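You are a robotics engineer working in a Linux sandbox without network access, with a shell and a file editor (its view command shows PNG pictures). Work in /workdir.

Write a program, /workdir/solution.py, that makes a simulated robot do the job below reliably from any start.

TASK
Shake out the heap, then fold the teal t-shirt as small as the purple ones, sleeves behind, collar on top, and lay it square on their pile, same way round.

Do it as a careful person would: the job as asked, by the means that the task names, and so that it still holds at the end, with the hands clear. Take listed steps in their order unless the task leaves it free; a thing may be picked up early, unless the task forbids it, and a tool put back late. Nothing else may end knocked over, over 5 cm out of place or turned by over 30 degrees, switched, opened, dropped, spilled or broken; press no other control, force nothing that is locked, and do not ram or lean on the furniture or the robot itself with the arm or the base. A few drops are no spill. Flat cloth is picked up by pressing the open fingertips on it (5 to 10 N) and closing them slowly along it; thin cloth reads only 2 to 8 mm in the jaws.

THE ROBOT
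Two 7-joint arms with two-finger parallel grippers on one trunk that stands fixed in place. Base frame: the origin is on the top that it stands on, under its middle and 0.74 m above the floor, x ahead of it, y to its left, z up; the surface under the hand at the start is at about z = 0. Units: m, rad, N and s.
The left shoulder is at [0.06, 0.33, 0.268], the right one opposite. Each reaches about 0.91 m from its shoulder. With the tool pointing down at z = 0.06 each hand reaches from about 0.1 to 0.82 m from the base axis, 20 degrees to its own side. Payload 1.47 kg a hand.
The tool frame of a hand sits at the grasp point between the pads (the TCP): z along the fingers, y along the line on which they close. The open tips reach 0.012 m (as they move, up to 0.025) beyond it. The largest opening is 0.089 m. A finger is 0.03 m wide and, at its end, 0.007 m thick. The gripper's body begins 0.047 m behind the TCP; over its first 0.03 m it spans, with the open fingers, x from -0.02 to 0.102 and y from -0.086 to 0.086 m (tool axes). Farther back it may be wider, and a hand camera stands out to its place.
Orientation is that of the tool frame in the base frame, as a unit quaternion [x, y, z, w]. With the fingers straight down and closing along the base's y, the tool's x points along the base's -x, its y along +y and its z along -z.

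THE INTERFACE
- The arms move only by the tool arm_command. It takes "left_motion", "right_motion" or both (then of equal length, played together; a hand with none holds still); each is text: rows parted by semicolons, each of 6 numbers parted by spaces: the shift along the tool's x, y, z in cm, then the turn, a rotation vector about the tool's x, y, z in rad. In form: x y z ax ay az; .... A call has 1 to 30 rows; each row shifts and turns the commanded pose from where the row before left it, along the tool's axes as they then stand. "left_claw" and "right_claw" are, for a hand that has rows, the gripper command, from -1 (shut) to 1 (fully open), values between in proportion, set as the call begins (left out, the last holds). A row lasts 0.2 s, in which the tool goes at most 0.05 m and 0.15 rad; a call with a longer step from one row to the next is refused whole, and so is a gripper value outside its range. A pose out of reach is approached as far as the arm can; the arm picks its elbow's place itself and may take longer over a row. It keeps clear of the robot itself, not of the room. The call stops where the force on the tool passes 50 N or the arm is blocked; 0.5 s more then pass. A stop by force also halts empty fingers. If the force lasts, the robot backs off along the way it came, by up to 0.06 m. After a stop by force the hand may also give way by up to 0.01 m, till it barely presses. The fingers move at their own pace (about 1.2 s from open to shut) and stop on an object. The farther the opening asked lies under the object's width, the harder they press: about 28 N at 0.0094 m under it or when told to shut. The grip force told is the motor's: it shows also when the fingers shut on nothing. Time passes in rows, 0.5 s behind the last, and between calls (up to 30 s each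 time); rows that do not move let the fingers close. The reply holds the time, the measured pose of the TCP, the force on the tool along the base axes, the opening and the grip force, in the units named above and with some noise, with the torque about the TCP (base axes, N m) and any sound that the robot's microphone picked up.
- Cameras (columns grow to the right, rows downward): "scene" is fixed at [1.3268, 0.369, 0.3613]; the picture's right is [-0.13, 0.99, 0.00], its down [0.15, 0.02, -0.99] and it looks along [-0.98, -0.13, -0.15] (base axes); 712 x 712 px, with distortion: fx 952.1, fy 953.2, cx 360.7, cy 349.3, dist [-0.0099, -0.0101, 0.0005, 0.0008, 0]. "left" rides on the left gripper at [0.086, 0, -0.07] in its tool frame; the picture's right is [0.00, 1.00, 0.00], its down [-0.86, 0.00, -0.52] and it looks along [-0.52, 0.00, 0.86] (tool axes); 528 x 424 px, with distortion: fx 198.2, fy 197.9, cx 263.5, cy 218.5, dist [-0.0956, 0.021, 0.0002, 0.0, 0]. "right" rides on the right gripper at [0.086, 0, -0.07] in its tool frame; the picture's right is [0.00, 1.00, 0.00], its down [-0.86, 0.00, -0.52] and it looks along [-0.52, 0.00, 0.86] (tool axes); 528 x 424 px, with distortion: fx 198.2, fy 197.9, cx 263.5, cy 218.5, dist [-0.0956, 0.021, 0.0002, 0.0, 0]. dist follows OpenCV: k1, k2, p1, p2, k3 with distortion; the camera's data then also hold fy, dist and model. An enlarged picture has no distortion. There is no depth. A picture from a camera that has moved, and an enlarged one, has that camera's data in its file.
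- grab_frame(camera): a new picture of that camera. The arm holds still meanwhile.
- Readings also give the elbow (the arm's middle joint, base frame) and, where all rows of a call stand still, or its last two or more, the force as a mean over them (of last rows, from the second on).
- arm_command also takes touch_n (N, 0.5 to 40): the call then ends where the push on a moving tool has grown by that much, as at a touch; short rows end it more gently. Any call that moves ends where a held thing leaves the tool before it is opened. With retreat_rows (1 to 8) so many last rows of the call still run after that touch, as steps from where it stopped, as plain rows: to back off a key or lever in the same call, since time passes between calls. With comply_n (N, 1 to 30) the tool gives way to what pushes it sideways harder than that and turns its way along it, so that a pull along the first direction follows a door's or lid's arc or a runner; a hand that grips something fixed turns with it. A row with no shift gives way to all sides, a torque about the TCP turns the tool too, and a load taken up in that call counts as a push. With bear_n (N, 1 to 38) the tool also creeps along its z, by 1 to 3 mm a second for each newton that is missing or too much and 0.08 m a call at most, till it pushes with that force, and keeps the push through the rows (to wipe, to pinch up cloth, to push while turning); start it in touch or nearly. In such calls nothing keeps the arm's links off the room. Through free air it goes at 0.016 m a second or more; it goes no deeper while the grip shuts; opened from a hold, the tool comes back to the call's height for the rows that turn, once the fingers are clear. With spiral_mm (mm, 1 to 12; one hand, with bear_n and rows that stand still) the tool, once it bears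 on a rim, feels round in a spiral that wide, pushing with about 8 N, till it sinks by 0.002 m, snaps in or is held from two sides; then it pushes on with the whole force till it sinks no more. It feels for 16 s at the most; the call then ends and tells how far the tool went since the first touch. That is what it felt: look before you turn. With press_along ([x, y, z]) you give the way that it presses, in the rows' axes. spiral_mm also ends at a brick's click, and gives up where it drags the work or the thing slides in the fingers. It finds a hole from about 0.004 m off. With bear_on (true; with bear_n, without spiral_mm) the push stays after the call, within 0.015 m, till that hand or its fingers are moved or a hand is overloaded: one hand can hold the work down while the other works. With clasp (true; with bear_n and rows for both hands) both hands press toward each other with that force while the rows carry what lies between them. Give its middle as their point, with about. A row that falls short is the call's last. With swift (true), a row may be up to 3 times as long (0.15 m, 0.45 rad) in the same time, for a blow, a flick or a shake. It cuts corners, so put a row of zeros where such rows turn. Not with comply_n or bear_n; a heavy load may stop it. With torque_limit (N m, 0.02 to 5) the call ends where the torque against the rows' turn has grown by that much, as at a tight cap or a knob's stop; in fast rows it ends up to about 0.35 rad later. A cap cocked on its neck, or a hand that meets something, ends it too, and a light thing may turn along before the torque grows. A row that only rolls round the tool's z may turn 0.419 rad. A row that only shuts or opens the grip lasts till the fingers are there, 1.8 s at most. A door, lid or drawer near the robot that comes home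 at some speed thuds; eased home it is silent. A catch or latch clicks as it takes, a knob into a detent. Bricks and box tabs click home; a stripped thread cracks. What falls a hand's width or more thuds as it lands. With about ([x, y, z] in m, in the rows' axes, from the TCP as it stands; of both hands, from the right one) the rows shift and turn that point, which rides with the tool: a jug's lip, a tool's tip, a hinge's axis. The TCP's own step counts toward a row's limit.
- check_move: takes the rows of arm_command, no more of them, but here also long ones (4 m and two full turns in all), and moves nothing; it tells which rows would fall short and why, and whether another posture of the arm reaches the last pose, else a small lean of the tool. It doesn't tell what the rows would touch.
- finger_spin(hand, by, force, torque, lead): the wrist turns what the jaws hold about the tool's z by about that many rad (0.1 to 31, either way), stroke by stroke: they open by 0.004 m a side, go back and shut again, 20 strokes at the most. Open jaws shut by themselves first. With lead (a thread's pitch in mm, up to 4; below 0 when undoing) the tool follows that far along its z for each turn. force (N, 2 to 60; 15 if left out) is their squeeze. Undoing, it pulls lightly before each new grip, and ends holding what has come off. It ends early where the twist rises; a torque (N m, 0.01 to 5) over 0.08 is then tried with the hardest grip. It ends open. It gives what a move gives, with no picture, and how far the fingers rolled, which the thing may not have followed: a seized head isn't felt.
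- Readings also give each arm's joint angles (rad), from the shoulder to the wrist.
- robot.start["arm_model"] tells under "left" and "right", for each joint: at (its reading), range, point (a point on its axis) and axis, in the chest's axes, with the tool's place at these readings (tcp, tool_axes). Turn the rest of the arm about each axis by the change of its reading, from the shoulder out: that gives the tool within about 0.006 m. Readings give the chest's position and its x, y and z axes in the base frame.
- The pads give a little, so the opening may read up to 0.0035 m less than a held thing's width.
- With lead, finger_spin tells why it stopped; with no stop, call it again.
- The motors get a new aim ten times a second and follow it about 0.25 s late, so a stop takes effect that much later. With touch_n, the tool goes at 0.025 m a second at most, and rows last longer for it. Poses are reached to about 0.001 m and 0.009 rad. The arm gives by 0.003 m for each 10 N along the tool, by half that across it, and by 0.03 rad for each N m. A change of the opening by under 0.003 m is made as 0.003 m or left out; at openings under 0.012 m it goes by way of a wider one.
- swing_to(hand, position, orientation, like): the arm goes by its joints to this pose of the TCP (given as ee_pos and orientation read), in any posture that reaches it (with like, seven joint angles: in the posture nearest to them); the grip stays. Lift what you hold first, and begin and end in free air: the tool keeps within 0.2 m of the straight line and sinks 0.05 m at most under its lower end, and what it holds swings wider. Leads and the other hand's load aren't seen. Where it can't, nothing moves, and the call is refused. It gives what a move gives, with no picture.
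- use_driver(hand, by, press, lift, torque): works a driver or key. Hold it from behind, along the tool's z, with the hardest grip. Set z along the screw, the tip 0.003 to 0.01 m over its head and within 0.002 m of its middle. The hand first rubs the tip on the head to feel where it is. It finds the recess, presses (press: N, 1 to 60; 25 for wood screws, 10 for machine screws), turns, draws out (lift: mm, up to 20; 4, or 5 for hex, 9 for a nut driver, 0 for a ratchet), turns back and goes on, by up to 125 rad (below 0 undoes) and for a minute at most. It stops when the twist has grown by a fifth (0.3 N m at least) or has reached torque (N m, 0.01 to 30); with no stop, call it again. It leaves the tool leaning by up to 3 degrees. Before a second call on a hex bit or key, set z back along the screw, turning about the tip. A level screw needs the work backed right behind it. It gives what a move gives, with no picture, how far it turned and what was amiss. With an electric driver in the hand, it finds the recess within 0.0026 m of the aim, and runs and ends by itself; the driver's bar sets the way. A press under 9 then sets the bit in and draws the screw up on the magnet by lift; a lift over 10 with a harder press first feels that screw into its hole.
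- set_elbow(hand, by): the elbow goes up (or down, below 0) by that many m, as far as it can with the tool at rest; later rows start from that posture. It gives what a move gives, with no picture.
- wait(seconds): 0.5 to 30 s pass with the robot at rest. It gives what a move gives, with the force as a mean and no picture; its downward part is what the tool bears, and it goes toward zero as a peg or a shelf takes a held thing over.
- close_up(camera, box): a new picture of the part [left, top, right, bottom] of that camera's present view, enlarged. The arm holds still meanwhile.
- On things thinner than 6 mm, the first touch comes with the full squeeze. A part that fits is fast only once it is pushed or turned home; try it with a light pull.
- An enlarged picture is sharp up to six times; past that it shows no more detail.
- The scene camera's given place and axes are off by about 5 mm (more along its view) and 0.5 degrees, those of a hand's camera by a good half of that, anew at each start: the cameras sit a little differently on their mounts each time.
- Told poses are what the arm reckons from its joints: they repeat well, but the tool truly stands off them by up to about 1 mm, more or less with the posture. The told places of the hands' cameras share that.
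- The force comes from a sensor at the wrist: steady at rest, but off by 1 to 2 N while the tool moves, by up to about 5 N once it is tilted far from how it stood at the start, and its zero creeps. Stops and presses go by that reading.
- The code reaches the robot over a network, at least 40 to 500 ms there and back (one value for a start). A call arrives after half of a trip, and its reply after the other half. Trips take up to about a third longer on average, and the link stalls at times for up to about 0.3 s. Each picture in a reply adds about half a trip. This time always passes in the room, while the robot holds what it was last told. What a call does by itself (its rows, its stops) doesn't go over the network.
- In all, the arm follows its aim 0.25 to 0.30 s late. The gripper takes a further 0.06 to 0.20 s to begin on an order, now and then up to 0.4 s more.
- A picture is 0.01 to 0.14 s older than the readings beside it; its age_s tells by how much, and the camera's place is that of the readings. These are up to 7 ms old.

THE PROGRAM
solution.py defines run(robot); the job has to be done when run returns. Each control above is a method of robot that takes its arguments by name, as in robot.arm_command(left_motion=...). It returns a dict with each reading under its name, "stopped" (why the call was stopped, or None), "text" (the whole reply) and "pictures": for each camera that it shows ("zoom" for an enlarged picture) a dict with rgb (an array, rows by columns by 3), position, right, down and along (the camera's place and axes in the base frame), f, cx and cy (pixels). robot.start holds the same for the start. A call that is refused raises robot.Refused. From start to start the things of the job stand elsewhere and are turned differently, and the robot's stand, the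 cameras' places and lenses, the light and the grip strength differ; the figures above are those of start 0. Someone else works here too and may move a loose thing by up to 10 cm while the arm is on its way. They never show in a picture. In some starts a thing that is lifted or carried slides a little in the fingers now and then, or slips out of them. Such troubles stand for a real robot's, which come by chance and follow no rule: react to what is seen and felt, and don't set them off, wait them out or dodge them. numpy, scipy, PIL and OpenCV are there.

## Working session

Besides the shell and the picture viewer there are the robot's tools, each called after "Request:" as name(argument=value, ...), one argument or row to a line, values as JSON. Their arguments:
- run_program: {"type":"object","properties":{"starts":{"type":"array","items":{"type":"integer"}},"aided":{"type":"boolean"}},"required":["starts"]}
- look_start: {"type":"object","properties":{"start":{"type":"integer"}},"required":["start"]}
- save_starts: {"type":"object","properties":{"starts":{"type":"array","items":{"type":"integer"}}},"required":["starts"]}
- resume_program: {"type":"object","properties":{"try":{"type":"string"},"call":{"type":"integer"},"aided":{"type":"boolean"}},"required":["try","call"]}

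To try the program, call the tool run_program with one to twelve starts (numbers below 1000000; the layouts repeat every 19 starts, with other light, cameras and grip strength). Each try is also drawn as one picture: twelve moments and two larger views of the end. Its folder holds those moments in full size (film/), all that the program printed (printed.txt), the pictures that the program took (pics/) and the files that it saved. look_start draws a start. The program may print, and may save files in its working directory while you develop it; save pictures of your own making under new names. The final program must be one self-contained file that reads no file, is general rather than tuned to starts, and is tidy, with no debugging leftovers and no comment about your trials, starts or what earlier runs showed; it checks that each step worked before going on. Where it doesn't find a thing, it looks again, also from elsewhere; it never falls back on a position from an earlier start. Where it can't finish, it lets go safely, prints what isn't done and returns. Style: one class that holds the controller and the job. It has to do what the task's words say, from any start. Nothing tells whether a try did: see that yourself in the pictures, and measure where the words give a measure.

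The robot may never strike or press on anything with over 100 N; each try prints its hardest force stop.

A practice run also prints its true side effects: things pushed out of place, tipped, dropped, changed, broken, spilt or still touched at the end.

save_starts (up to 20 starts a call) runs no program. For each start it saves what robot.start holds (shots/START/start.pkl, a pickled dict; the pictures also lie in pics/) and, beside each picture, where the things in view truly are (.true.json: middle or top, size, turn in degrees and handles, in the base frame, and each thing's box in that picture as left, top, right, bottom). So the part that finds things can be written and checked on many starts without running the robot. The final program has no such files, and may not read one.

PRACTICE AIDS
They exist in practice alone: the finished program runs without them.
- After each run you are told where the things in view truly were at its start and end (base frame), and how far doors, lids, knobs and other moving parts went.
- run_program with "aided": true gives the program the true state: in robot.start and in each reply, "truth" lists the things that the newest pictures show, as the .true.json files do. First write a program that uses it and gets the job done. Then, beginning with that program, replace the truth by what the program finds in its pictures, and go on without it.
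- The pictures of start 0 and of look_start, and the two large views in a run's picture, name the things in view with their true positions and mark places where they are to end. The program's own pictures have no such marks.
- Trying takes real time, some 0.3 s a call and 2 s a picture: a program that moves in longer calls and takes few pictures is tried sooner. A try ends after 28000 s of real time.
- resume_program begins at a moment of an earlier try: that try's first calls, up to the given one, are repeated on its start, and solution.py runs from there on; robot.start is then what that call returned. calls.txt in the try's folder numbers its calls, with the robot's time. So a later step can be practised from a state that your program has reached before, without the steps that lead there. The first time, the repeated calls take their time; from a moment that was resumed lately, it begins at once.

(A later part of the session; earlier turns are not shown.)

View /workdir/tmp/a.jpg

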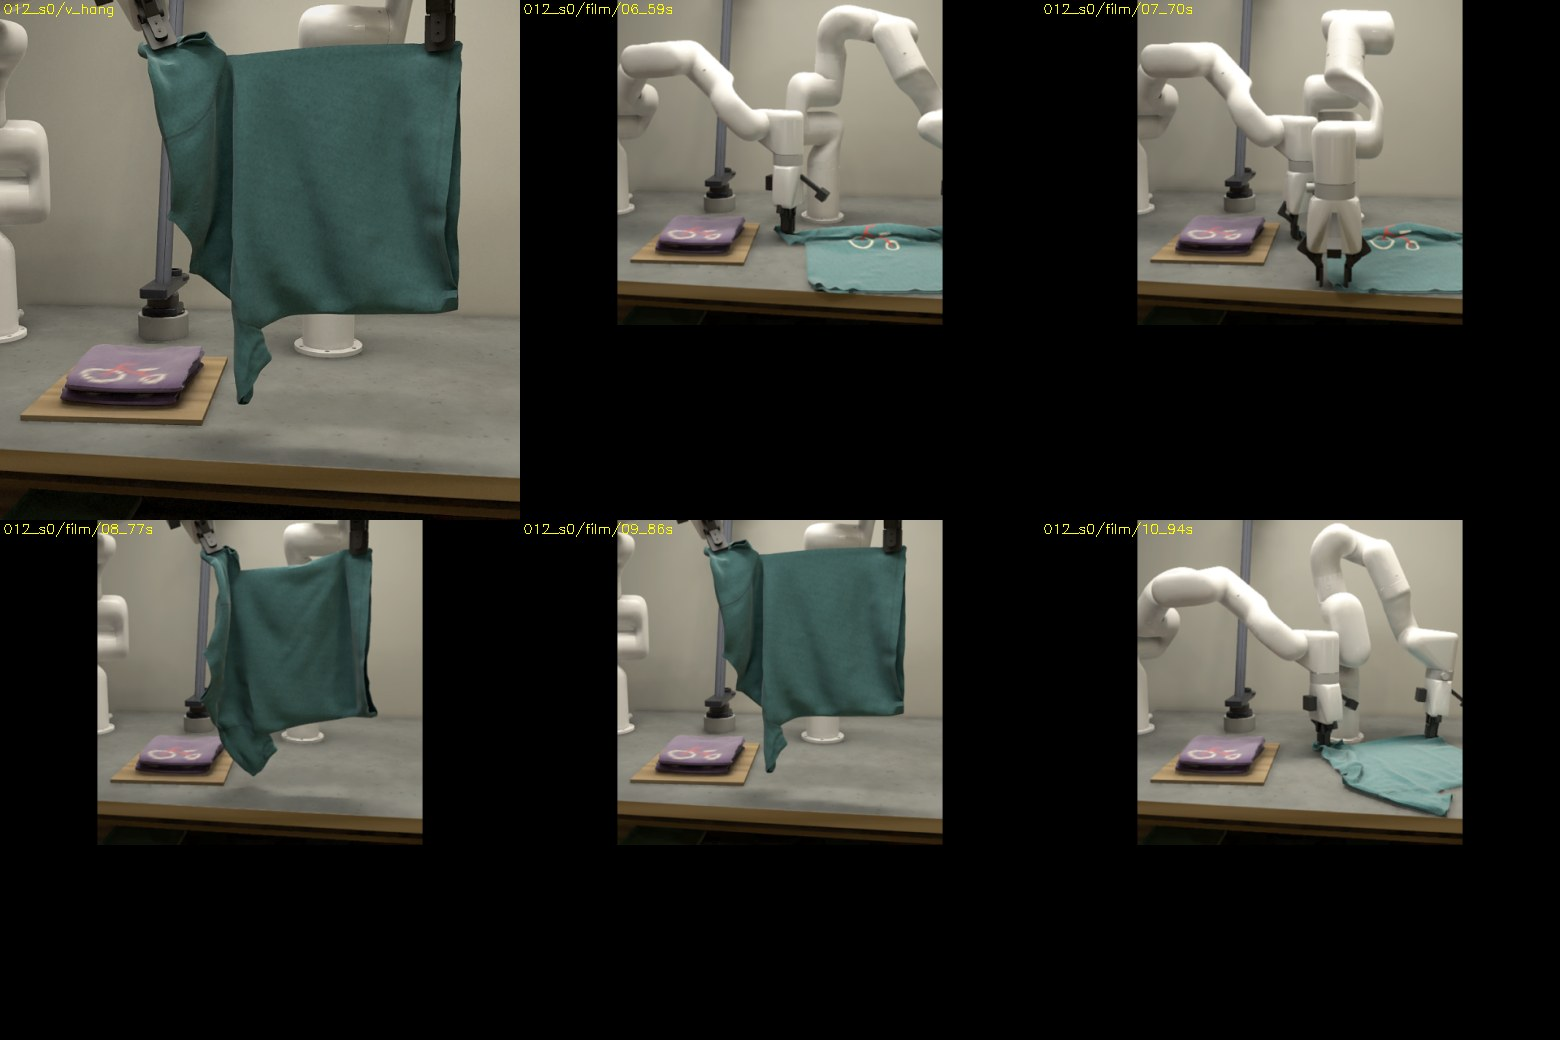

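```bash
cd /workdir; ls; ls dev runs; cd dev; cat mk.sh; cat lib0.py lib1.py kin.py
```

```text
__pycache__
dev
pics
runs
shots
solution.py
start0
tmp
dev:
an.py
e1.py
e10.py
e2.py
e3.py
e4.py
e5.py
e6.py
e7.py
e8.py
e9.py
fake.py
kin.py
lib0.py
lib1.py
lib2.py
lib3.py
lib4.py
mk.sh
mont.py
om.py

runs:
002_start0
003_start0
003_start2
003_start6
003_start9
004_start0
004_start1
004_start10
004_start2
004_start3
004_start5
004_start6
004_start9
005_start0
005_start1
005_start11
005_start12
005_start3
005_start5
006_start3
007_start3
008_start3
009_start3
010_start3
011_start3
012_start0
#!/bin/bash
cd /workdir/dev && cat lib0.py "$@" > ../solution.py && python3 -m py_compile ../solution.py && date
import time, pickle, json
import numpy as np
import cv2
from scipy.spatial.transform import Rotation as Rot, Slerp

np.set_printoptions(precision=3, suppress=True, linewidth=160)
DOWN = np.diag([-1.0, 1.0, -1.0])
HANDS = ("left", "right")

def rz(a): return Rot.from_rotvec([0, 0, a]).as_matrix()
def ry(a): return Rot.from_rotvec([0, a, 0]).as_matrix()
def rx(a): return Rot.from_rotvec([a, 0, 0]).as_matrix()
def ori(yaw=0.0, pitch=0.0, roll=0.0):
    """degrees; yaw 0: camera on the robot's side; pitch>0: fingers point forward (along yaw)"""
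    return rz(np.radians(yaw)) @ rx(np.radians(roll)) @ ry(-np.radians(pitch)) @ DOWN

class Bot:
    def __init__(s, robot):
        s.r = robot; s.last = robot.start; s.n = 0; s.t0 = time.time()
    def pose(s, h):
        return np.array(s.last[h + "_ee_pos"], float), Rot.from_quat(s.last[h + "_orientation"]).as_matrix()
    def call(s, name, **k):
        t = time.time()
        r = getattr(s.r, name)(**k); s.n += 1
        if "left_ee_pos" in r: s.last = r
        if r.get("stopped"): print("  STOP", name, r["stopped"])
        s.dt = time.time() - t
        return r
    def rows(s, h, poses):
        p, R = s.pose(h); out = []
        for q, Q in poses:
            d = R.T @ (np.asarray(q) - p) * 100; w = Rot.from_matrix(R.T @ Q).as_rotvec()
            out.append("%.3f %.3f %.3f %.5f %.5f %.5f" % (*d, *w)); p, R = np.asarray(q, float), Q
        return ";".join(out)
    def play(s, paths, claw=None, **k):
        n = len(next(iter(paths.values()))); r = None
        for i in range(0, n, 30):
            a = {h + "_motion": s.rows(h, P[i:i + 30]) for h, P in paths.items()}
            for h, c in (claw or {}).items(): a[h + "_claw"] = c
            r = s.call("arm_command", **a, **k)
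            if r["stopped"]: break
        return r
    def path(s, ways, step=0.045, turn=0.135):
        """ways: {hand: [(p,R),...]} with equal counts"""
        cur = {h: s.pose(h) for h in ways}; out = {h: [] for h in ways}
        for i in range(len(next(iter(ways.values())))):
            n = 1; tg = {}
            for h in ways:
                q, Q = ways[h][i]
                q = cur[h][0] if q is None else np.asarray(q, float); Q = cur[h][1] if Q is None else Q
                tg[h] = (q, Q)
                n = max(n, int(np.ceil(np.linalg.norm(q - cur[h][0]) / step)), int(np.ceil(Rot.from_matrix(cur[h][1].T @ Q).magnitude() / turn)))
            for h in ways:
                p, R = cur[h]; q, Q = tg[h]; w = Rot.from_matrix(R.T @ Q).as_rotvec()
                out[h] += [(p + (q - p) * j / n, R @ Rot.from_rotvec(w * j / n).as_matrix()) for j in range(1, n + 1)]
                cur[h] = tg[h]
        return out
    def go(s, left=None, right=None, step=0.045, turn=0.135, claw=None, **k):
        ways = {h: (w if isinstance(w, list) else [w]) for h, w in (("left", left), ("right", right)) if w is not None}
        r = s.play(s.path(ways, step, turn), claw, **k)
        s.show(list(ways), ways)
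        return r
    def show(s, hs=HANDS, ways=None):
        for h in hs:
            e = ""
            if ways and ways[h][-1][0] is not None:
                d = np.linalg.norm(s.pose(h)[0] - ways[h][-1][0])
                if d > 0.004: e = " SHORT %.3f" % d
            print("#%d t=%.1f rt=%.1f/%.0f %s p=%s F=%s w=%.4f q=%s%s" % (s.n, s.last["time"], getattr(s, "dt", 0), time.time() - s.t0, h[0], s.pose(h)[0], np.array(s.last[h + "_contact_force"]), s.last[h + "_width"], np.round(s.last[h + "_joint angles"], 2), e))
    def grip(s, claw, n=1, **k):
        a = {}
        for h, c in claw.items():
            a[h + "_motion"] = ";".join(["0 0 0 0 0 0"] * n); a[h + "_claw"] = c
        r = s.call("arm_command", **a, **k); s.show(list(claw)); return r
    def pic(s, cam, name=None):
        r = s.call("grab_frame", camera=cam); p = r["pictures"][cam]
        if name: s.save(p, name, r)
        return p
    def zoom(s, cam, box, name=None):
        r = s.call("close_up", camera=cam, box=[int(b) for b in box]); p = r["pictures"]["zoom"]
        if name: s.save(p, name, r)
        return p
    def save(s, p, name, r):
        pickle.dump(dict(pic=p, truth=r.get("truth"), read={k: v for k, v in s.last.items() if k not in ("pictures", "text")}), open("v_%s.pkl" % name, "wb"))
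        print("#%d pic %s rt=%.1f" % (s.n, name, s.dt), p["rgb"].shape)
    def truth(s):
        for o in s.last.get("truth") or []:
            if "teal" in o["name"]: print("   TRUTH", {k: v for k, v in o.items() if k not in ("name", "box")})

BASE = {"left": np.array([0.06, 0.33]), "right": np.array([0.06, -0.33])}
OTHER = {"left": "right", "right": "left"}
SIDE = {"left": 1.0, "right": -1.0}
OUT = np.diag([1.0, -1.0, -1.0])
def wrap(a): return (a + np.pi) % (2 * np.pi) - np.pi
def heading(h, p): d = np.asarray(p)[:2] - BASE[h]; return np.arctan2(d[1], d[0])
def mk(lean, yaw):
    """lean: 2-vector (rad) toward which the fingers point; yaw: where the camera stands"""
    return Rot.from_rotvec([lean[1], -lean[0], 0]).as_matrix() @ rz(yaw) @ OUT
def unmk(R):
    z = R[:, 2]; t = np.arccos(np.clip(-z[2], -1, 1)); n = np.hypot(z[0], z[1])
    lean = z[:2] / n * t if n > 1e-9 else np.zeros(2)
    x = Rot.from_rotvec([-lean[1], lean[0], 0]).as_matrix() @ R[:, 0]
    return lean, np.arctan2(x[1], x[0])
def aim(direction, tilt, spin=0.0):
    d = direction; return mk(np.radians(tilt) * np.array([np.cos(d), np.sin(d)]), d + np.radians(spin))
def out(h, p, tilt=0.0, spin=0.0, dh=0.0):
    return np.asarray(p, float), aim(heading(h, p) + np.radians(dh), tilt, spin)

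def teal(rgb):
    a = cv2.GaussianBlur(rgb, (0, 0), 0.8).astype(np.float32) + 4
    r, g, b = a[..., 0], a[..., 1], a[..., 2]
    m = ((g > 1.25 * r) & (b > 1.15 * r) & (b < 1.3 * g) & (g > 20)).astype(np.uint8)
    return cv2.morphologyEx(m, cv2.MORPH_OPEN, np.ones((2, 2), np.uint8))
def project(pic, P):
    d = np.asarray(P, float) - pic["position"]
    z = d @ pic["along"]; zz = np.maximum(z, 1e-6)
    x, y = d @ pic["right"] / zz, d @ pic["down"] / zz
    r2 = x * x + y * y; ok = (z > 0.01) & (r2 < 5)
    if pic.get("dist") is not None:
        k1, k2, p1, p2, k3 = pic["dist"]; r2 = np.minimum(r2, 5); k = 1 + r2 * (k1 + r2 * (k2 + r2 * k3))
        x, y = x * k + 2 * p1 * x * y + p2 * (r2 + 2 * x * x), y * k + p1 * (r2 + 2 * y * y) + 2 * p2 * x * y
    u, v = pic["cx"] + pic["f"] * x, pic["cy"] + pic.get("fy", pic["f"]) * y
    H, W = pic["rgb"].shape[:2]
    return u, v, ok & (u >= 0) & (u <= W - 1) & (v >= 0) & (v <= H - 1)
def sample(pic, img, P):
    u, v, ok = project(pic, P)
    return img[np.where(ok, np.rint(v), 0).astype(int), np.where(ok, np.rint(u), 0).astype(int)], ok

class Bot2(Bot):
    def spin_now(s, h):
        p, R = s.pose(h); lean, yaw = unmk(R); sp = wrap(yaw - heading(h, p))
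        q7 = s.last[h + "_joint angles"][6] * SIDE[h]
        if abs(sp) > 1.8 and sp * q7 < 0 and abs(q7) > 1.2: sp -= np.sign(sp) * 2 * np.pi
        return sp
    def free(s, left=None, right=None, step=0.048, turn=0.145, claw=None, **k):
        """moves in cylinder coordinates about each base"""
        ways = {h: (w if isinstance(w, list) else [w]) for h, w in (("left", left), ("right", right)) if w is not None}
        def code(h, p, R, sp=None):
            lean, yaw = unmk(R); a = heading(h, p)
            l = rz(-a)[:2, :2] @ lean
            return np.array([a, np.linalg.norm(p[:2] - BASE[h]), p[2], l[0], l[1], wrap(yaw - a) if sp is None else sp])
        def decode(h, c):
            return np.array([*(BASE[h] + c[1] * np.array([np.cos(c[0]), np.sin(c[0])])), c[2]]), mk(rz(c[0])[:2, :2] @ c[3:5], c[0] + c[5])
        cur = {h: code(h, *s.pose(h), s.spin_now(h)) for h in ways}; paths = {h: [] for h in ways}
        for i in range(len(next(iter(ways.values())))):
            tg = {h: code(h, np.asarray(ways[h][i][0], float), ways[h][i][1]) for h in ways}
            n = 1
            while True:
                seg = {h: [decode(h, cur[h] + (tg[h] - cur[h]) * j / n) for j in range(n + 1)] for h in ways}
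                m = max(max(np.linalg.norm(a[0] - b[0]) / step, Rot.from_matrix(a[1].T @ b[1]).magnitude() / turn) for P in seg.values() for a, b in zip(P, P[1:]))
                if m <= 1: break
                n = max(n + 1, int(n * m))
            for h in ways: paths[h] += seg[h][1:]
            cur = tg
        r = s.play(paths, claw, **k); s.show(list(ways), ways); return r
    def lowest(s, pics, top):
        g = np.stack(np.meshgrid(np.arange(-.16, .161, .006), np.arange(-.16, .161, .006), np.arange(-0.75, -0.1, .006), indexing="ij"), -1).reshape(-1, 3) + top
        g = g[g[:, 2] > 0.06]
        for p in pics:
            m = cv2.dilate(teal(p["rgb"]), np.ones((3, 3), np.uint8))
            v, ok = sample(p, m, g); g = g[ok & (v > 0)]
        z0 = np.sort(g[:, 2])[3]
        return np.array([*g[g[:, 2] < z0 + 0.025][:, :2].mean(0), z0])

class Kin:
    def __init__(s, start, h):
        m = start["arm_model"][h]; c = np.array(start["chest position"]); A = np.array(start["chest axes"]).T
        s.q0 = np.array(m["at"]); s.lim = np.array(m["range"])
        s.pt = np.array(m["point"]) @ A.T + c; ax = np.array(m["axis"]) @ A.T; s.ax = ax / np.linalg.norm(ax, axis=1)[:, None]
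        s.p0 = A @ m["tcp"] + c; s.R0 = Rot.from_matrix(A @ np.array(m["tool_axes"]).T).as_matrix()
    def fk(s, q):
        R, t = np.eye(3), np.zeros(3); pts, axs = [], []
        M = Rot.from_rotvec(s.ax * (q - s.q0)[:, None]).as_matrix()
        for i in range(7):
            p = R @ s.pt[i] + t; pts.append(p); axs.append(R @ s.ax[i])
            R = R @ M[i]; t = p - R @ s.pt[i]
        return R @ s.p0 + t, R @ s.R0, np.array(pts), np.array(axs)
    def ik(s, q, p, R, n=30):
        q = np.array(q, float)
        for _ in range(n):
            tp, tR, pts, axs = s.fk(q)
            e = np.r_[p - tp, 0.3 * Rot.from_matrix(R @ tR.T).as_rotvec()]
            if np.linalg.norm(e) < 3e-4: break
            J = np.vstack([np.cross(axs, tp - pts).T, 0.3 * axs.T])
            dq = J.T @ np.linalg.solve(J @ J.T + 1e-4 * np.eye(6), e)
            q = np.clip(q + dq * min(1, 0.3 / np.abs(dq).max()), s.lim[:, 0], s.lim[:, 1])
        return q, np.linalg.norm(e)
```

```bash
cd /workdir/dev; cat lib2.py lib3.py lib4.py
```

```text
DRY = globals().get("DRY", False)
if not DRY:
    import builtins, traceback
    _log = open("log.txt", "a")
    def print(*a): builtins.print(*a, file=_log, flush=True)
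FAST = dict(step=0.11, turn=0.33, swift=True)
MED = dict(step=0.075, turn=0.25, swift=True)
def T(b):
    t = [o for o in b.last.get("truth") or [] if "teal" in o["name"]]
    return t[0] if t else None
def unit(v): v = np.asarray(v, float); return v / np.linalg.norm(v)
def dirv(a): return np.array([np.cos(a), np.sin(a)])
def P3(p, z): return np.array([p[0], p[1], z])
RES = 0.002
class Top:
    def __init__(s, pic, box=(-0.1, 0.66, 0.05, 0.95), z=0.006):
        s.x0, s.y0 = box[0], box[2]
        X, Y = np.meshgrid(np.arange(box[0], box[1], RES), np.arange(box[2], box[3], RES), indexing="ij")
        u, v, s.ok = project(pic, np.stack([X, Y, X * 0 + z], -1))
        s.rgb = cv2.remap(pic["rgb"], u.astype(np.float32), v.astype(np.float32), cv2.INTER_LINEAR) * s.ok[..., None].astype(np.uint8)
        m = teal(s.rgb); n, lab, st, _ = cv2.connectedComponentsWithStats(cv2.morphologyEx(m, cv2.MORPH_CLOSE, np.ones((5, 5), np.uint8)))
        s.mask = (lab == 1 + np.argmax(st[1:, 4])).astype(np.uint8) if n > 1 else m
        s.pts = np.argwhere(s.mask) * RES + [s.x0, s.y0]
    def px(s, p): return int(round((p[1] - s.y0) / RES)), int(round((p[0] - s.x0) / RES))
    def draw(s, name, truth=None, marks=()):
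        im = s.rgb[:, :, ::-1].copy()
        if truth:
            for p, c in zip(truth["own_corners"] + [truth["neck"]], [(0, 0, 255), (0, 128, 255), (255, 0, 0), (255, 0, 255), (0, 255, 255)]): cv2.circle(im, s.px(p), 4, c, 1)
            cv2.putText(im, "%.2f" % truth["lies_open"], (5, 35), 0, 0.6, (255, 255, 255), 1)
        for p in marks: cv2.drawMarker(im, s.px(p), (0, 255, 0), cv2.MARKER_CROSS, 9)
        cv2.imwrite(name + ".png", im)

def reach_tilt(h, p):
    r = np.linalg.norm(np.asarray(p)[:2] - BASE[h])
    for t in range(0, 91, 2):
        a = np.radians(t); wr = r - 0.247 * np.sin(a) - 0.02; wz = p[2] + 0.247 * np.cos(a) - 0.268
        if np.hypot(wr, wz) < 0.635: return t
    return 90
def hold(h, p, yaw=None, tilt=None):
    a = heading(h, p); t = reach_tilt(h, p) if tilt is None else tilt
    return np.asarray(p, float), mk(np.radians(t) * dirv(a), a if yaw is None else yaw)
def jaw_yaw(h, p, close_dir, prefer=0.0):
    a = heading(h, p) + prefer; y = close_dir + np.pi / 2
    return a + (y - a + np.pi / 2) % np.pi - np.pi / 2

class Bot3(Bot2):
    def yaw(s, h): return unmk(s.pose(h)[1])[1]
    def still(s, hands, n, claw=None, **k):
        a = {}
        for h in hands:
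            a[h + "_motion"] = ";".join(["%.2f 0 0 0 0 0" % (0.02 * (-1) ** i) for i in range(n)])
            if claw is not None: a[h + "_claw"] = claw
        r = s.call("arm_command", **a, **k); s.show(hands); return r
    def view(s, name, at=(0.37, 0.53), h="left", z=0.5, box=(-0.1, 0.66, 0.05, 0.95), marks=()):
        a = heading(h, at); p = P3(np.array(at) - 0.03 * dirv(a), z)
        s.free(**{h: (p, aim(a, 12))}, claw={h: 1}, **FAST)
        t = Top(s.pic(h, name), box); t.draw("t_" + name, T(s)); s.truth(); return t
    def pinch(s, spots, width=0.05, force=7):
        """spots: {hand: (xy, close_dir)}"""
        c = width / 0.089 * 2 - 1; ways = {}
        for h, (p, cd) in spots.items():
            y = jaw_yaw(h, p, cd); lo = hold(h, P3(p, 0.035), y)
            ways[h] = [hold(h, P3(p, 0.12), y), lo]
        s.free(**{h: w[0] for h, w in ways.items()}, claw={h: c for h in spots}, **FAST)
        s.go(**{h: w[1] for h, w in ways.items()})
        s.still(list(spots), 3, bear_n=force)
        s.still(list(spots), 6, -1, bear_n=force)
    def drop(s, hands):
        s.still(hands, 2, 0.0)
        s.go(**{h: (s.pose(h)[0] + [0, 0, 0.1], None) for h in hands})
def far_end(t, p0, inset=0.02):
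    d = np.linalg.norm(t.pts - p0, axis=1); tip = t.pts[d > d.max() - 0.004].mean(0)
    near = t.pts[np.linalg.norm(t.pts - tip, axis=1) < 0.05]; u = unit(near.mean(0) - tip)
    return tip + inset * u, np.arctan2(u[1], u[0])
def guard(f):
    def run(robot):
        try: f(robot)
        except Exception:
            if DRY: raise
            print(traceback.format_exc())
    return run

def seq(L): return {h: [w[h] for w in L] for h in L[0]}
class Bot4(Bot3):
    def lean_need(s, h, p):
        r = np.linalg.norm(np.asarray(p)[:2] - BASE[h])
        if r < 0.28: return -np.arcsin(min((0.28 - r) / 0.247, 0.6))
        return np.radians(reach_tilt(h, p))
    def pose_at(s, h, p, yaw, level=False):
        """level: leans only about the jaw axis"""
        p = np.asarray(p, float); t = s.lean_need(h, p); a = heading(h, p); x = dirv(yaw); c = x @ dirv(a)
        if level and t != 0: return p, mk(x * np.sign(c) * np.clip(t / max(abs(c), 0.3), -0.5, 0.5), yaw)
        return p, mk(t * dirv(a), yaw)
    def pinch(s, spots, width=0.05, force=7, z=0.03, prefer=None):
        c = width / 0.089 * 2 - 1; ways = {}
        for h, (p, cd) in spots.items():
            lo = s.pose_at(h, P3(p, z), jaw_yaw(h, p, cd, (prefer or {}).get(h, 0.0)), True); ways[h] = [(lo[0] + [0, 0, 0.08], lo[1]), lo]
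        s.free(**{h: w[0] for h, w in ways.items()}, claw={h: c for h in spots}, **FAST)
        s.go(**{h: w[1] for h, w in ways.items()})
        s.still(list(spots), 2, bear_n=force)
        s.still(list(spots), 2, -1, bear_n=force)
    def pair(s, mid, ang, span, z, rel):
        u = dirv(ang) * span / 2
        return {h: s.pose_at(h, P3(np.asarray(mid) + SIDE[h] * u, z), ang + rel[h]) for h in HANDS}
    def spread(s, spots, endL, endR, span=None, z=0.47):
        s.pinch(spots)
        pl, pr = s.pose("left")[0][:2], s.pose("right")[0][:2]; d = pl - pr; a0 = np.arctan2(d[1], d[0]); sp0 = np.linalg.norm(d); span = span or sp0
        d = np.array(endL) - endR; a1 = np.arctan2(d[1], d[0]); m1 = (np.array(endL) + endR) / 2; a0 = a1 + wrap(a0 - a1)
        rel = {h: s.yaw(h) - a0 for h in HANDS}
        m0 = (pl + pr) / 2; mc = np.array([0.48, 0.3]); am = np.pi / 2
        s.free(**seq([s.pair(m0 + [0.04, 0], a0, sp0, 0.12, rel), s.pair((m0 + mc) / 2 + [0.04, 0], (a0 + am) / 2, sp0, 0.3, rel), s.pair(mc, am, span, z, rel)]), **MED)
        base = {h: s.pose(h) for h in HANDS}
        s.play({h: [(base[h][0] + [dx, 0, dz], base[h][1]) for dx, dz in [(0.05, -0.02), (-0.05, -0.02), (0.05, -0.02), (-0.05, -0.02), (0, 0)]] for h in HANDS}, swift=True); s.show(); s.truth()
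        def at(xr, z, a): return s.pair(np.array([xr, endR[1] - 0.02 * (xr > 0.4)]) + dirv(a) * span / 2, a, span, z, rel)
        s.free(**seq([at(0.64, 0.38, am), at(0.65, 0.1, am)]), **MED)
        s.go(**seq([at(0.56, 0.05, (am + a1) / 2), s.pair(m1 + [0.15, 0], a1, span, 0.04, rel), s.pair(m1, a1, span, 0.04, rel)]))
        s.drop(HANDS)
        s.free(right=out("right", [0.42, -0.1, 0.35], 10), **FAST)

class Frame:
    def __init__(s, O, th): s.O = np.array(O, float); s.th = th; s.v = dirv(th); s.u = dirv(th - np.pi / 2)
    def w(s, u, v): return s.O + u * s.u + v * s.v
    def l(s, p): d = np.asarray(p)[..., :2] - s.O; return np.stack([d @ s.u, d @ s.v], -1)
class Bot5(Bot4):
    def look(s, name, at=(0.35, 0.48), marks=()):
        s.free(right=out("right", [0.42, -0.1, 0.35], 10), **FAST)
        a = heading("left", at); p = P3(np.array(at) - 0.0 * dirv(a), 0.42)
        s.free(left=(p, aim(a, 12)), claw={"left": 1}, **FAST)
        t = Top(s.zoom("left", [80, 10, 450, 307], name), (-0.1, 0.66, 0.05, 0.95)); t.draw("t_" + name, T(s), marks); s.truth(); return t
    def arc(s, ends, hk=0.8, n=8, z1=0.034, lift=0.0):
        P = {}
        for h, q in ends.items():
            p, R = s.pose(h); yaw = unmk(R)[1]; d = np.linalg.norm(q - p[:2]) / 2; lean0 = unmk(R)[0]; P[h] = []
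            lean1 = unmk(s.pose_at(h, P3(q, z1), yaw, True)[1])[0]
            for i in range(1, n + 1):
                a = np.pi * i / n; k = (1 - np.cos(a)) / 2
                P[h].append((P3(p[:2] + (q - p[:2]) * k, p[2] + (z1 - p[2]) * k + (hk * d + lift) * np.sin(a)), mk(lean0 + (lean1 - lean0) * k, yaw)))
        s.go(**P)
    def let(s, hands, w=0.03):
        s.still(hands, 1, w / 0.089 * 2 - 1)
        s.go(**{h: (s.pose(h)[0] + [0, 0, 0.08], None) for h in hands})
    def nip(s, poses, w=0.04, inward=None, force=7, up=0.07):
        """poses: {hand: (p, R)}; inward: {hand: 2-vector} shift while closing"""
        c = w / 0.089 * 2 - 1; hs = list(poses)
        s.free(**{h: (p + [0, 0, up], R) for h, (p, R) in poses.items()}, claw={h: c for h in hs}, **FAST)
        s.go(**poses)
        s.still(hs, 2, bear_n=force)
        if inward is None: return s.still(hs, 2, -1, bear_n=force)
        P = {}
        for h in hs:
            p, R = s.pose(h); d = P3(inward[h], 0)
            P[h] = [(p + d * k, R) for k in (0.35, 0.7, 1.0, 1.0, 1.0)]
        s.play(P, {h: -1 for h in hs}, bear_n=force, press_along=[0, 0, 1]); s.show(hs)
    def slide(s, h, p, yaw, C0, C1, turn, force=8, step=0.025, dturn=0.1):
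        """press at p, carry the point C0 to C1 while turning"""
        R = mk(np.zeros(2), yaw)
        s.free(**{h: (P3(p, 0.1), R)}, claw={h: 1}, **FAST)
        s.go(**{h: (P3(p, 0.026), R)})
        s.still([h], 2, bear_n=force)
        p0, R0 = s.pose(h); n = int(max(abs(turn) / dturn, np.linalg.norm(np.subtract(C1, C0)) / step)) + 1; P = []
        for i in range(1, n + 1):
            k = i / n; M = rz(turn * k)
            P.append((P3(np.add(C0, np.subtract(C1, C0) * k) + M[:2, :2] @ (p0[:2] - C0), p0[2]), M @ R0))
        for i in range(0, n, 30):
            z = s.pose(h)[0][2]
            s.play({h: [(P3(p, z), R) for p, R in P[i:i + 30]]}, bear_n=force); s.show([h])
        s.go(**{h: (s.pose(h)[0] + [0, 0, 0.07], None)})
```

```bash
cd /workdir/dev; cat e3.py e4.py e5.py e6.py e10.py; cat fake.py; cat an.py om.py
```

```text
@guard
def run(robot):
    b = Bot3(robot)
    var = int(robot.start["left_ee_pos"][0] * 1e4) % 2; print("variant", var)
    c = np.array(T(b)["centre"]); c[2] = T(b)["top_z"] - 0.02
    b.free(left=out("left", c + [0, 0, 0.12], 0, 60), right=out("right", [0.42, -0.1, 0.35], 10), claw={"left": 0.0}, **FAST)
    b.go(left=(c, None)); b.still(["left"], 4, -1)
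    def lay(n, y1, z0):
        ways = [hold("left", [0.4, 0.4, 0.3]), hold("left", [0.4, 0.28, z0 + 0.06])]
        b.free(left=ways, **MED)
        p = b.pose("left")[0]
        b.go(left=[(p - [0, 0, 0.0], None), (p + [0, 0, -0.12], None), (p, None)] , step=0.13, swift=True)
        b.truth()
        b.free(left=[hold("left", [0.4, 0.28, z0 - 0.03]), hold("left", [0.38, y1 - 0.1, 0.1]), hold("left", [0.36, y1, 0.04])], step=0.06, swift=True)
    lay(0, 0.65, 0.4); b.drop(["left"])
    t = b.view("a0")
    p, a = far_end(t, np.array([0.36, 0.65])) if not DRY else (np.array([0.4, 0.3]), 1.0)
    t.draw("t_a0", T(b), [p])
    b.pinch({"left": (p, a + var * np.pi / 2)})
    lay(1, 0.76, 0.5); b.drop(["left"])
    t = b.view("a1")
    p, a = far_end(t, np.array([0.36, 0.76])) if not DRY else (np.array([0.4, 0.3]), 1.0)
    q, a2 = far_end(t, p) if not DRY else (np.array([0.36, 0.76]), 1.0)
    t.draw("t_a1", T(b), [p, q])
    b.pinch({"left": (q, a2 + var * np.pi / 2), "right": (p, a + var * np.pi / 2)})
    span = np.linalg.norm(p - q); print("span", span)
    def both(x, y, z, sp): return {"left": hold("left", [x, y + sp, z]), "right": hold("right", [x, y, z])}
    def seq(L): return {h: [w[h] for w in L] for h in HANDS}
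    b.free(**seq([both(0.42, 0.15, 0.25, span - 0.01), both(0.5, -0.05, 0.5, span)]), **MED)
    b.truth()
    b.still(HANDS, 2)
    b.go(left=(b.pose("left")[0] + [0, 0.015, 0], None)); span += 0.015
    b.free(**seq([both(0.62, 0.1, 0.42, span), both(0.63, 0.24, 0.12, span)]), **MED)
    b.truth()
    b.free(**seq([both(0.56, 0.25, 0.05, span), both(0.26, 0.25, 0.04, span)]))
    b.drop(HANDS)
    b.free(right=out("right", [0.42, -0.1, 0.35], 10), **FAST)
    t = b.view("a2")
@guard
def run(robot):
    b = Bot4(robot)
    hem = np.array([0.537, 0.345]); tip = np.array([0.246, 0.261])
    b.spread({"left": (tip + [0.012, 0.022], np.pi / 2), "right": (hem + [-0.018, 0.014], -np.pi / 5)}, [0.10, 0.545], [0.235, 0.275], span=0.30)
    t = b.view("b0")
    b.zoom("left", [100, 30, 430, 295], "b0z")
@guard
def run(robot):
    b = Bot5(robot)
    F = Frame([0.339, 0.264], np.radians(97)); w = 0.04
    for sg, uh, us in ((1, 0.155, 0.215), (-1, 0.145, 0.205)):
        cd = F.th - np.pi / 2
        b.pinch({"left": (F.w(sg * us, 0.30), cd), "right": (F.w(sg * uh, 0.022), cd)}, w, prefer={"left": -0.6})
        F.O = F.O + sg * F.u * w / 2
        b.truth()
        ends = {}
        for h in HANDS:
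            u, v = F.l(b.pose(h)[0]); ends[h] = F.w(sg * 0.19 - u, v)
        b.arc(ends, lift=0.01)
        b.let(HANDS)
        t = b.look("c%d" % sg, marks=[F.w(a, c) for a in (-0.095, 0.095) for c in (0, 0.4)])
    b.pinch({"left": (F.w(0, 0.385), F.th)}, w)
    F.O = F.O + F.v * w / 2
    u, v = F.l(b.pose("left")[0])
    b.arc({"left": F.w(u, 0.40 - v)}, hk=0.6, n=12, z1=0.045)
    b.let(["left"])
    t = b.look("c2", marks=[F.w(a, c) for a in (-0.095, 0.095) for c in (-0.02, 0.2)])
@guard
def run(robot):
    b = Bot5(robot)
    F = Frame([0.358, 0.267], np.radians(97.5)); w = 0.036; L = 0.42
    R = {"left": mk(-F.v * np.radians(10), F.th), "right": mk(F.v * np.radians(20), F.th)}
    b.free(left=out("left", [0.33, 0.45, 0.25], 0, 40), right=out("right", [0.45, 0.05, 0.25], 0, 0), claw={"left": -0.1, "right": -0.1}, **FAST)
    b.nip({"left": (P3(F.w(-0.094, 0.024), 0.032), R["left"]), "right": (P3(F.w(0.094, 0.012), 0.032), R["right"])}, w, {"left": F.u * w / 2, "right": -F.u * w / 2})
    b.truth()
    P = {h: b.pose(h) for h in HANDS}; U = {h: F.l(P[h][0]) for h in HANDS}
    def at(v, z, t=0): return {"left": (P3(F.w(U["left"][0], v + 0.004), z), R["left"]), "right": (P3(F.w(U["right"][0], v - 0.008 - t * 0.0004), z - t * 0.0002), mk(F.v * np.radians(20 + t), F.th))}
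    m = 0.02; D = 0.20
    v0 = m - D + 0.035
    b.go(**seq([at(0.0, 0.07), at(-0.03, 0.11), at(v0, 0.125)]))
    b.truth()
    v1 = L - 0.03 - m - D
    b.go(**seq([at(v0 + 0.06, 0.16), at((v0 + v1) / 2, 0.17), at(v1 - 0.06, 0.12, 5), at(v1 - 0.015, 0.07, 10), at(v1, 0.045, 12)]))
    b.let(HANDS)
    t = b.look("d0", at=(0.38, 0.38))
@guard
def run(robot):
    b = Bot5(robot)
    t = T(b); oc = np.array(t["own_corners"])[:, :2] if not DRY else np.array([[0.55, 0.33], [0.5, 0.6], [0.2, 0.68], [0.245, 0.225]])
    hem = min(oc[:2], key=lambda p: p[1]); tip = min(oc[2:], key=lambda p: p[1]); print(hem, tip)
    w = 0.04
    dl = unit([-0.05, 1]); dr = unit([-0.55, 0.83])
    pl = np.array([0.532, 0.329]); pr = np.array([0.267, 0.238])
    b.nip({"left": b.pose_at("left", P3(pl, 0.031), jaw_yaw("left", pl, np.arctan2(dl[1], dl[0]), -0.7), True),
           "right": b.pose_at("right", P3(pr, 0.031), jaw_yaw("right", pr, np.arctan2(dr[1], dr[0]), -0.5), True)}, w, {"left": dl * w / 2, "right": dr * w / 2})
    b.truth()
    pl, pr = b.pose("left")[0][:2], b.pose("right")[0][:2]; d = pl - pr; a0 = np.arctan2(d[1], d[0]); sp0 = np.linalg.norm(d)
    rel = {h: b.yaw(h) - a0 for h in HANDS}; m0 = (pl + pr) / 2; mc = np.array([0.48, 0.3]); am = np.pi / 2; span = 0.28
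    b.free(**seq([b.pair(m0 + [0.04, 0], a0 + 0.1, sp0, 0.12, rel), b.pair((m0 + mc) / 2 + [0.04, 0], (a0 + am) / 2, span, 0.3, rel), b.pair(mc, am, span, 0.5, rel)]), **MED)
    for i in range(6):
        b.still(HANDS, 2)
        f = (b.last["right_contact_force"][1] - b.last["left_contact_force"][1]) / 2; print("span", span, "tension", f)
        if f > 1.0: break
        span += 0.01
        b.go(**b.pair(mc, am, span, 0.5, rel))
    b.pic("scene", "hang")
    a1 = np.radians(114)
    def at(x, y, z, a): return b.pair(np.array([x, y]) + dirv(a) * span / 2, a, span, z, rel)
    b.free(**seq([at(0.64, 0.24, 0.38, am), at(0.645, 0.27, 0.11, am)]), **MED)
    b.go(**seq([at(0.56, 0.33, 0.06, am + 0.15), at(0.42, 0.36, 0.05, a1 - 0.1), at(0.32, 0.34, 0.04, a1), at(0.205, 0.285, 0.036, a1)]))
    b.let(HANDS)
    b.look("g0", at=(0.33, 0.5))
# kinematic dry run of a script: prints elbow / wrist extremes
import sys, pickle, numpy as np
class Refused(Exception): pass
class Fake:
    Refused = Refused
    def __init__(s, G, start=0):
        s.G = G; s.start = pickle.load(open('/workdir/shots/%d/start.pkl' % start, 'rb'))
        import json; s.start['truth'] = json.load(open('/workdir/shots/%d/pics/000_scene.true.json' % start))['things']
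        s.k = {h: G['Kin'](s.start, h) for h in ('left', 'right')}
        s.st = dict(s.start); s.q = {h: np.array(s.start['arm_model'][h]['at']) for h in s.k}
    def arm_command(s, **a):
        Rot = s.G['Rot']; n = 0
        for h in s.k:
            if h + '_motion' not in a: continue
            p, R, _, _ = s.k[h].fk(s.q[h]); ex = 9; worst = 0; dqm = 0
            rows = a[h + '_motion'].split(';'); n = len(rows); assert n <= 30
            for r in rows:
                v = np.array(r.split(), float); m = 3 if a.get('swift') else 1
                assert np.linalg.norm(v[:3]) <= 5 * m + 1e-3, v
                assert np.linalg.norm(v[3:]) <= max(0.15 * m, 0.419 if abs(v[:5]).max() < 1e-6 else 0) + 1e-4, v
                p = p + R @ v[:3] / 100; R = R @ Rot.from_rotvec(v[3:]).as_matrix()
                q, e = s.k[h].ik(s.q[h], p, R); dqm = max(dqm, abs(q - s.q[h]).max()); s.q[h] = q; worst = max(worst, e)
                pts = s.k[h].fk(q)[2]; ex = min(ex, pts[2][0], pts[3][0])
            tp, tR, pts, _ = s.k[h].fk(s.q[h])
            s.st[h + '_ee_pos'] = list(tp); s.st[h + '_orientation'] = list(Rot.from_matrix(tR).as_quat()); s.st[h + '_joint angles'] = list(s.q[h])
            print('      [%s rows %d minelbowx %.2f err %.3f dq %.2f elbow %s wrist %s]' % (h, n, ex, worst, dqm, np.round(pts[3], 2), np.round(pts[4], 2)), '!!!!' if ex < -0.1 or worst > 0.003 else '')
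        s.st['time'] += 0.2 * n + 0.65
        return dict(s.st)
    def grab_frame(s, camera): return dict(s.st, pictures=s.start['pictures'])
    def close_up(s, camera, box): return dict(s.st, pictures={'zoom': s.start['pictures'][camera]})
    def wait(s, seconds): return dict(s.st)
if __name__ == '__main__':
    import os; os.makedirs('/tmp/dry', exist_ok=True); os.chdir('/tmp/dry')
    G = {'DRY': True}; exec(open('/workdir/solution.py').read(), G)
    f = Fake(G, int(sys.argv[1]) if len(sys.argv) > 1 else 0)
    if len(sys.argv) > 2:
        rd = pickle.load(open('/workdir/' + sys.argv[2], 'rb'))['read']; f.st.update(rd); f.start = dict(f.start, **rd)
        for h in f.q: f.q[h] = np.array(rd[h + '_joint angles'])
    G['run'](f)
import sys; sys.path.insert(0,'/workdir/dev')
DRY=True
for f in ['lib0.py','lib1.py','kin.py','lib2.py']: exec(open('/workdir/dev/'+f).read())
def ortho(pic, box, res=0.001, z=0.004):
    X, Y = np.meshgrid(np.arange(box[0], box[1], res), np.arange(box[2], box[3], res), indexing="ij")
    u, v, ok = project(pic, np.stack([X, Y, X * 0 + z], -1))
    return cv2.remap(pic["rgb"], u.astype(np.float32), v.astype(np.float32), cv2.INTER_CUBIC) * ok[..., None].astype(np.uint8)
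def load(f): return pickle.load(open(f,'rb'))
exec(open('/workdir/dev/an.py').read())
import argparse
from mont import mont
a=argparse.ArgumentParser(); a.add_argument('f',nargs='+'); a.add_argument('-c',type=int,default=3); a.add_argument('-w',type=int,default=560); a.add_argument('-b',type=float,nargs=4,default=[0.0,0.6,0.2,0.8]); a.add_argument('-z',type=float,default=0.006)
a=a.parse_args(); ims=[]
for f in a.f:
    d=load(f); res=(a.b[3]-a.b[2])/a.w; im=ortho(d['pic'],a.b,res,a.z); m=teal(im)>0
    g=np.median(im[m][:,1]) if m.any() else 100
    o=np.clip((im[:,:,::-1].astype(float)*130/g-110)*1.5+110,0,255).astype(np.uint8).copy()
    for x in np.arange(np.ceil(a.b[0]*10)/10,a.b[1],0.1):
        for y in np.arange(np.ceil(a.b[2]*10)/10,a.b[3],0.1): cv2.drawMarker(o,(int((y-a.b[2])/res),int((x-a.b[0])/res)),(255,255,255),cv2.MARKER_CROSS,5)
    cv2.putText(o,f.replace('runs/','').replace('start','s').replace('.pkl',''),(3,13),0,0.45,(0,255,255),1); ims.append(o)
mont(ims,'/workdir/tmp/a.jpg',a.c,ims[0].shape[1],ims[0].shape[0])
```

View /workdir/start0/pics/000_scene.png

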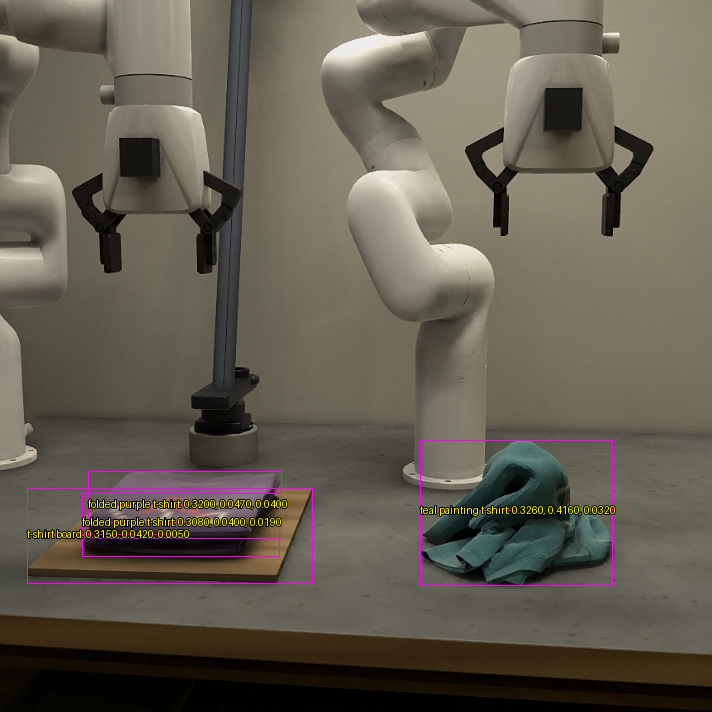

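```bash
cd /workdir; ls runs/005_start0 runs/012_start0 runs/006_start3 runs/007_start3 runs/009_start3 runs/011_start3; python3 dev/om.py runs/005_start0/v_a2.pkl runs/012_start0/v_g0.pkl runs/006_start3/v_b0z.pkl runs/007_start3/v_c-1.pkl runs/009_start3/v_d0.pkl runs/005_start3/v_a2.pkl -c 3 -w 480 -b -0.05 0.65 0.1 0.8
```

```text
runs/005_start0:
calls.txt
film
film.png
log.txt
pics
printed.txt
solution.py
t_a0.png
t_a1.png
t_a2.png
v_a0.pkl
v_a1.pkl
v_a2.pkl

runs/006_start3:
calls.txt
film
film.png
log.txt
pics
printed.txt
solution.py
t_b0.png
v_b0.pkl
v_b0z.pkl

runs/007_start3:
calls.txt
film
film.png
log.txt
pics
printed.txt
solution.py
t_c-1.png
t_c1.png
t_c2.png
v_c-1.pkl
v_c1.pkl
v_c2.pkl

runs/009_start3:
calls.txt
film
film.png
log.txt
pics
printed.txt
solution.py
t_d0.png
v_d0.pkl

runs/011_start3:
calls.txt
film
film.png
log.txt
pics
printed.txt
solution.py
t_f0.png
v_f0.pkl

runs/012_start0:
calls.txt
film
film.png
log.txt
pics
printed.txt
solution.py
t_g0.png
v_g0.pkl
v_hang.pkl
```

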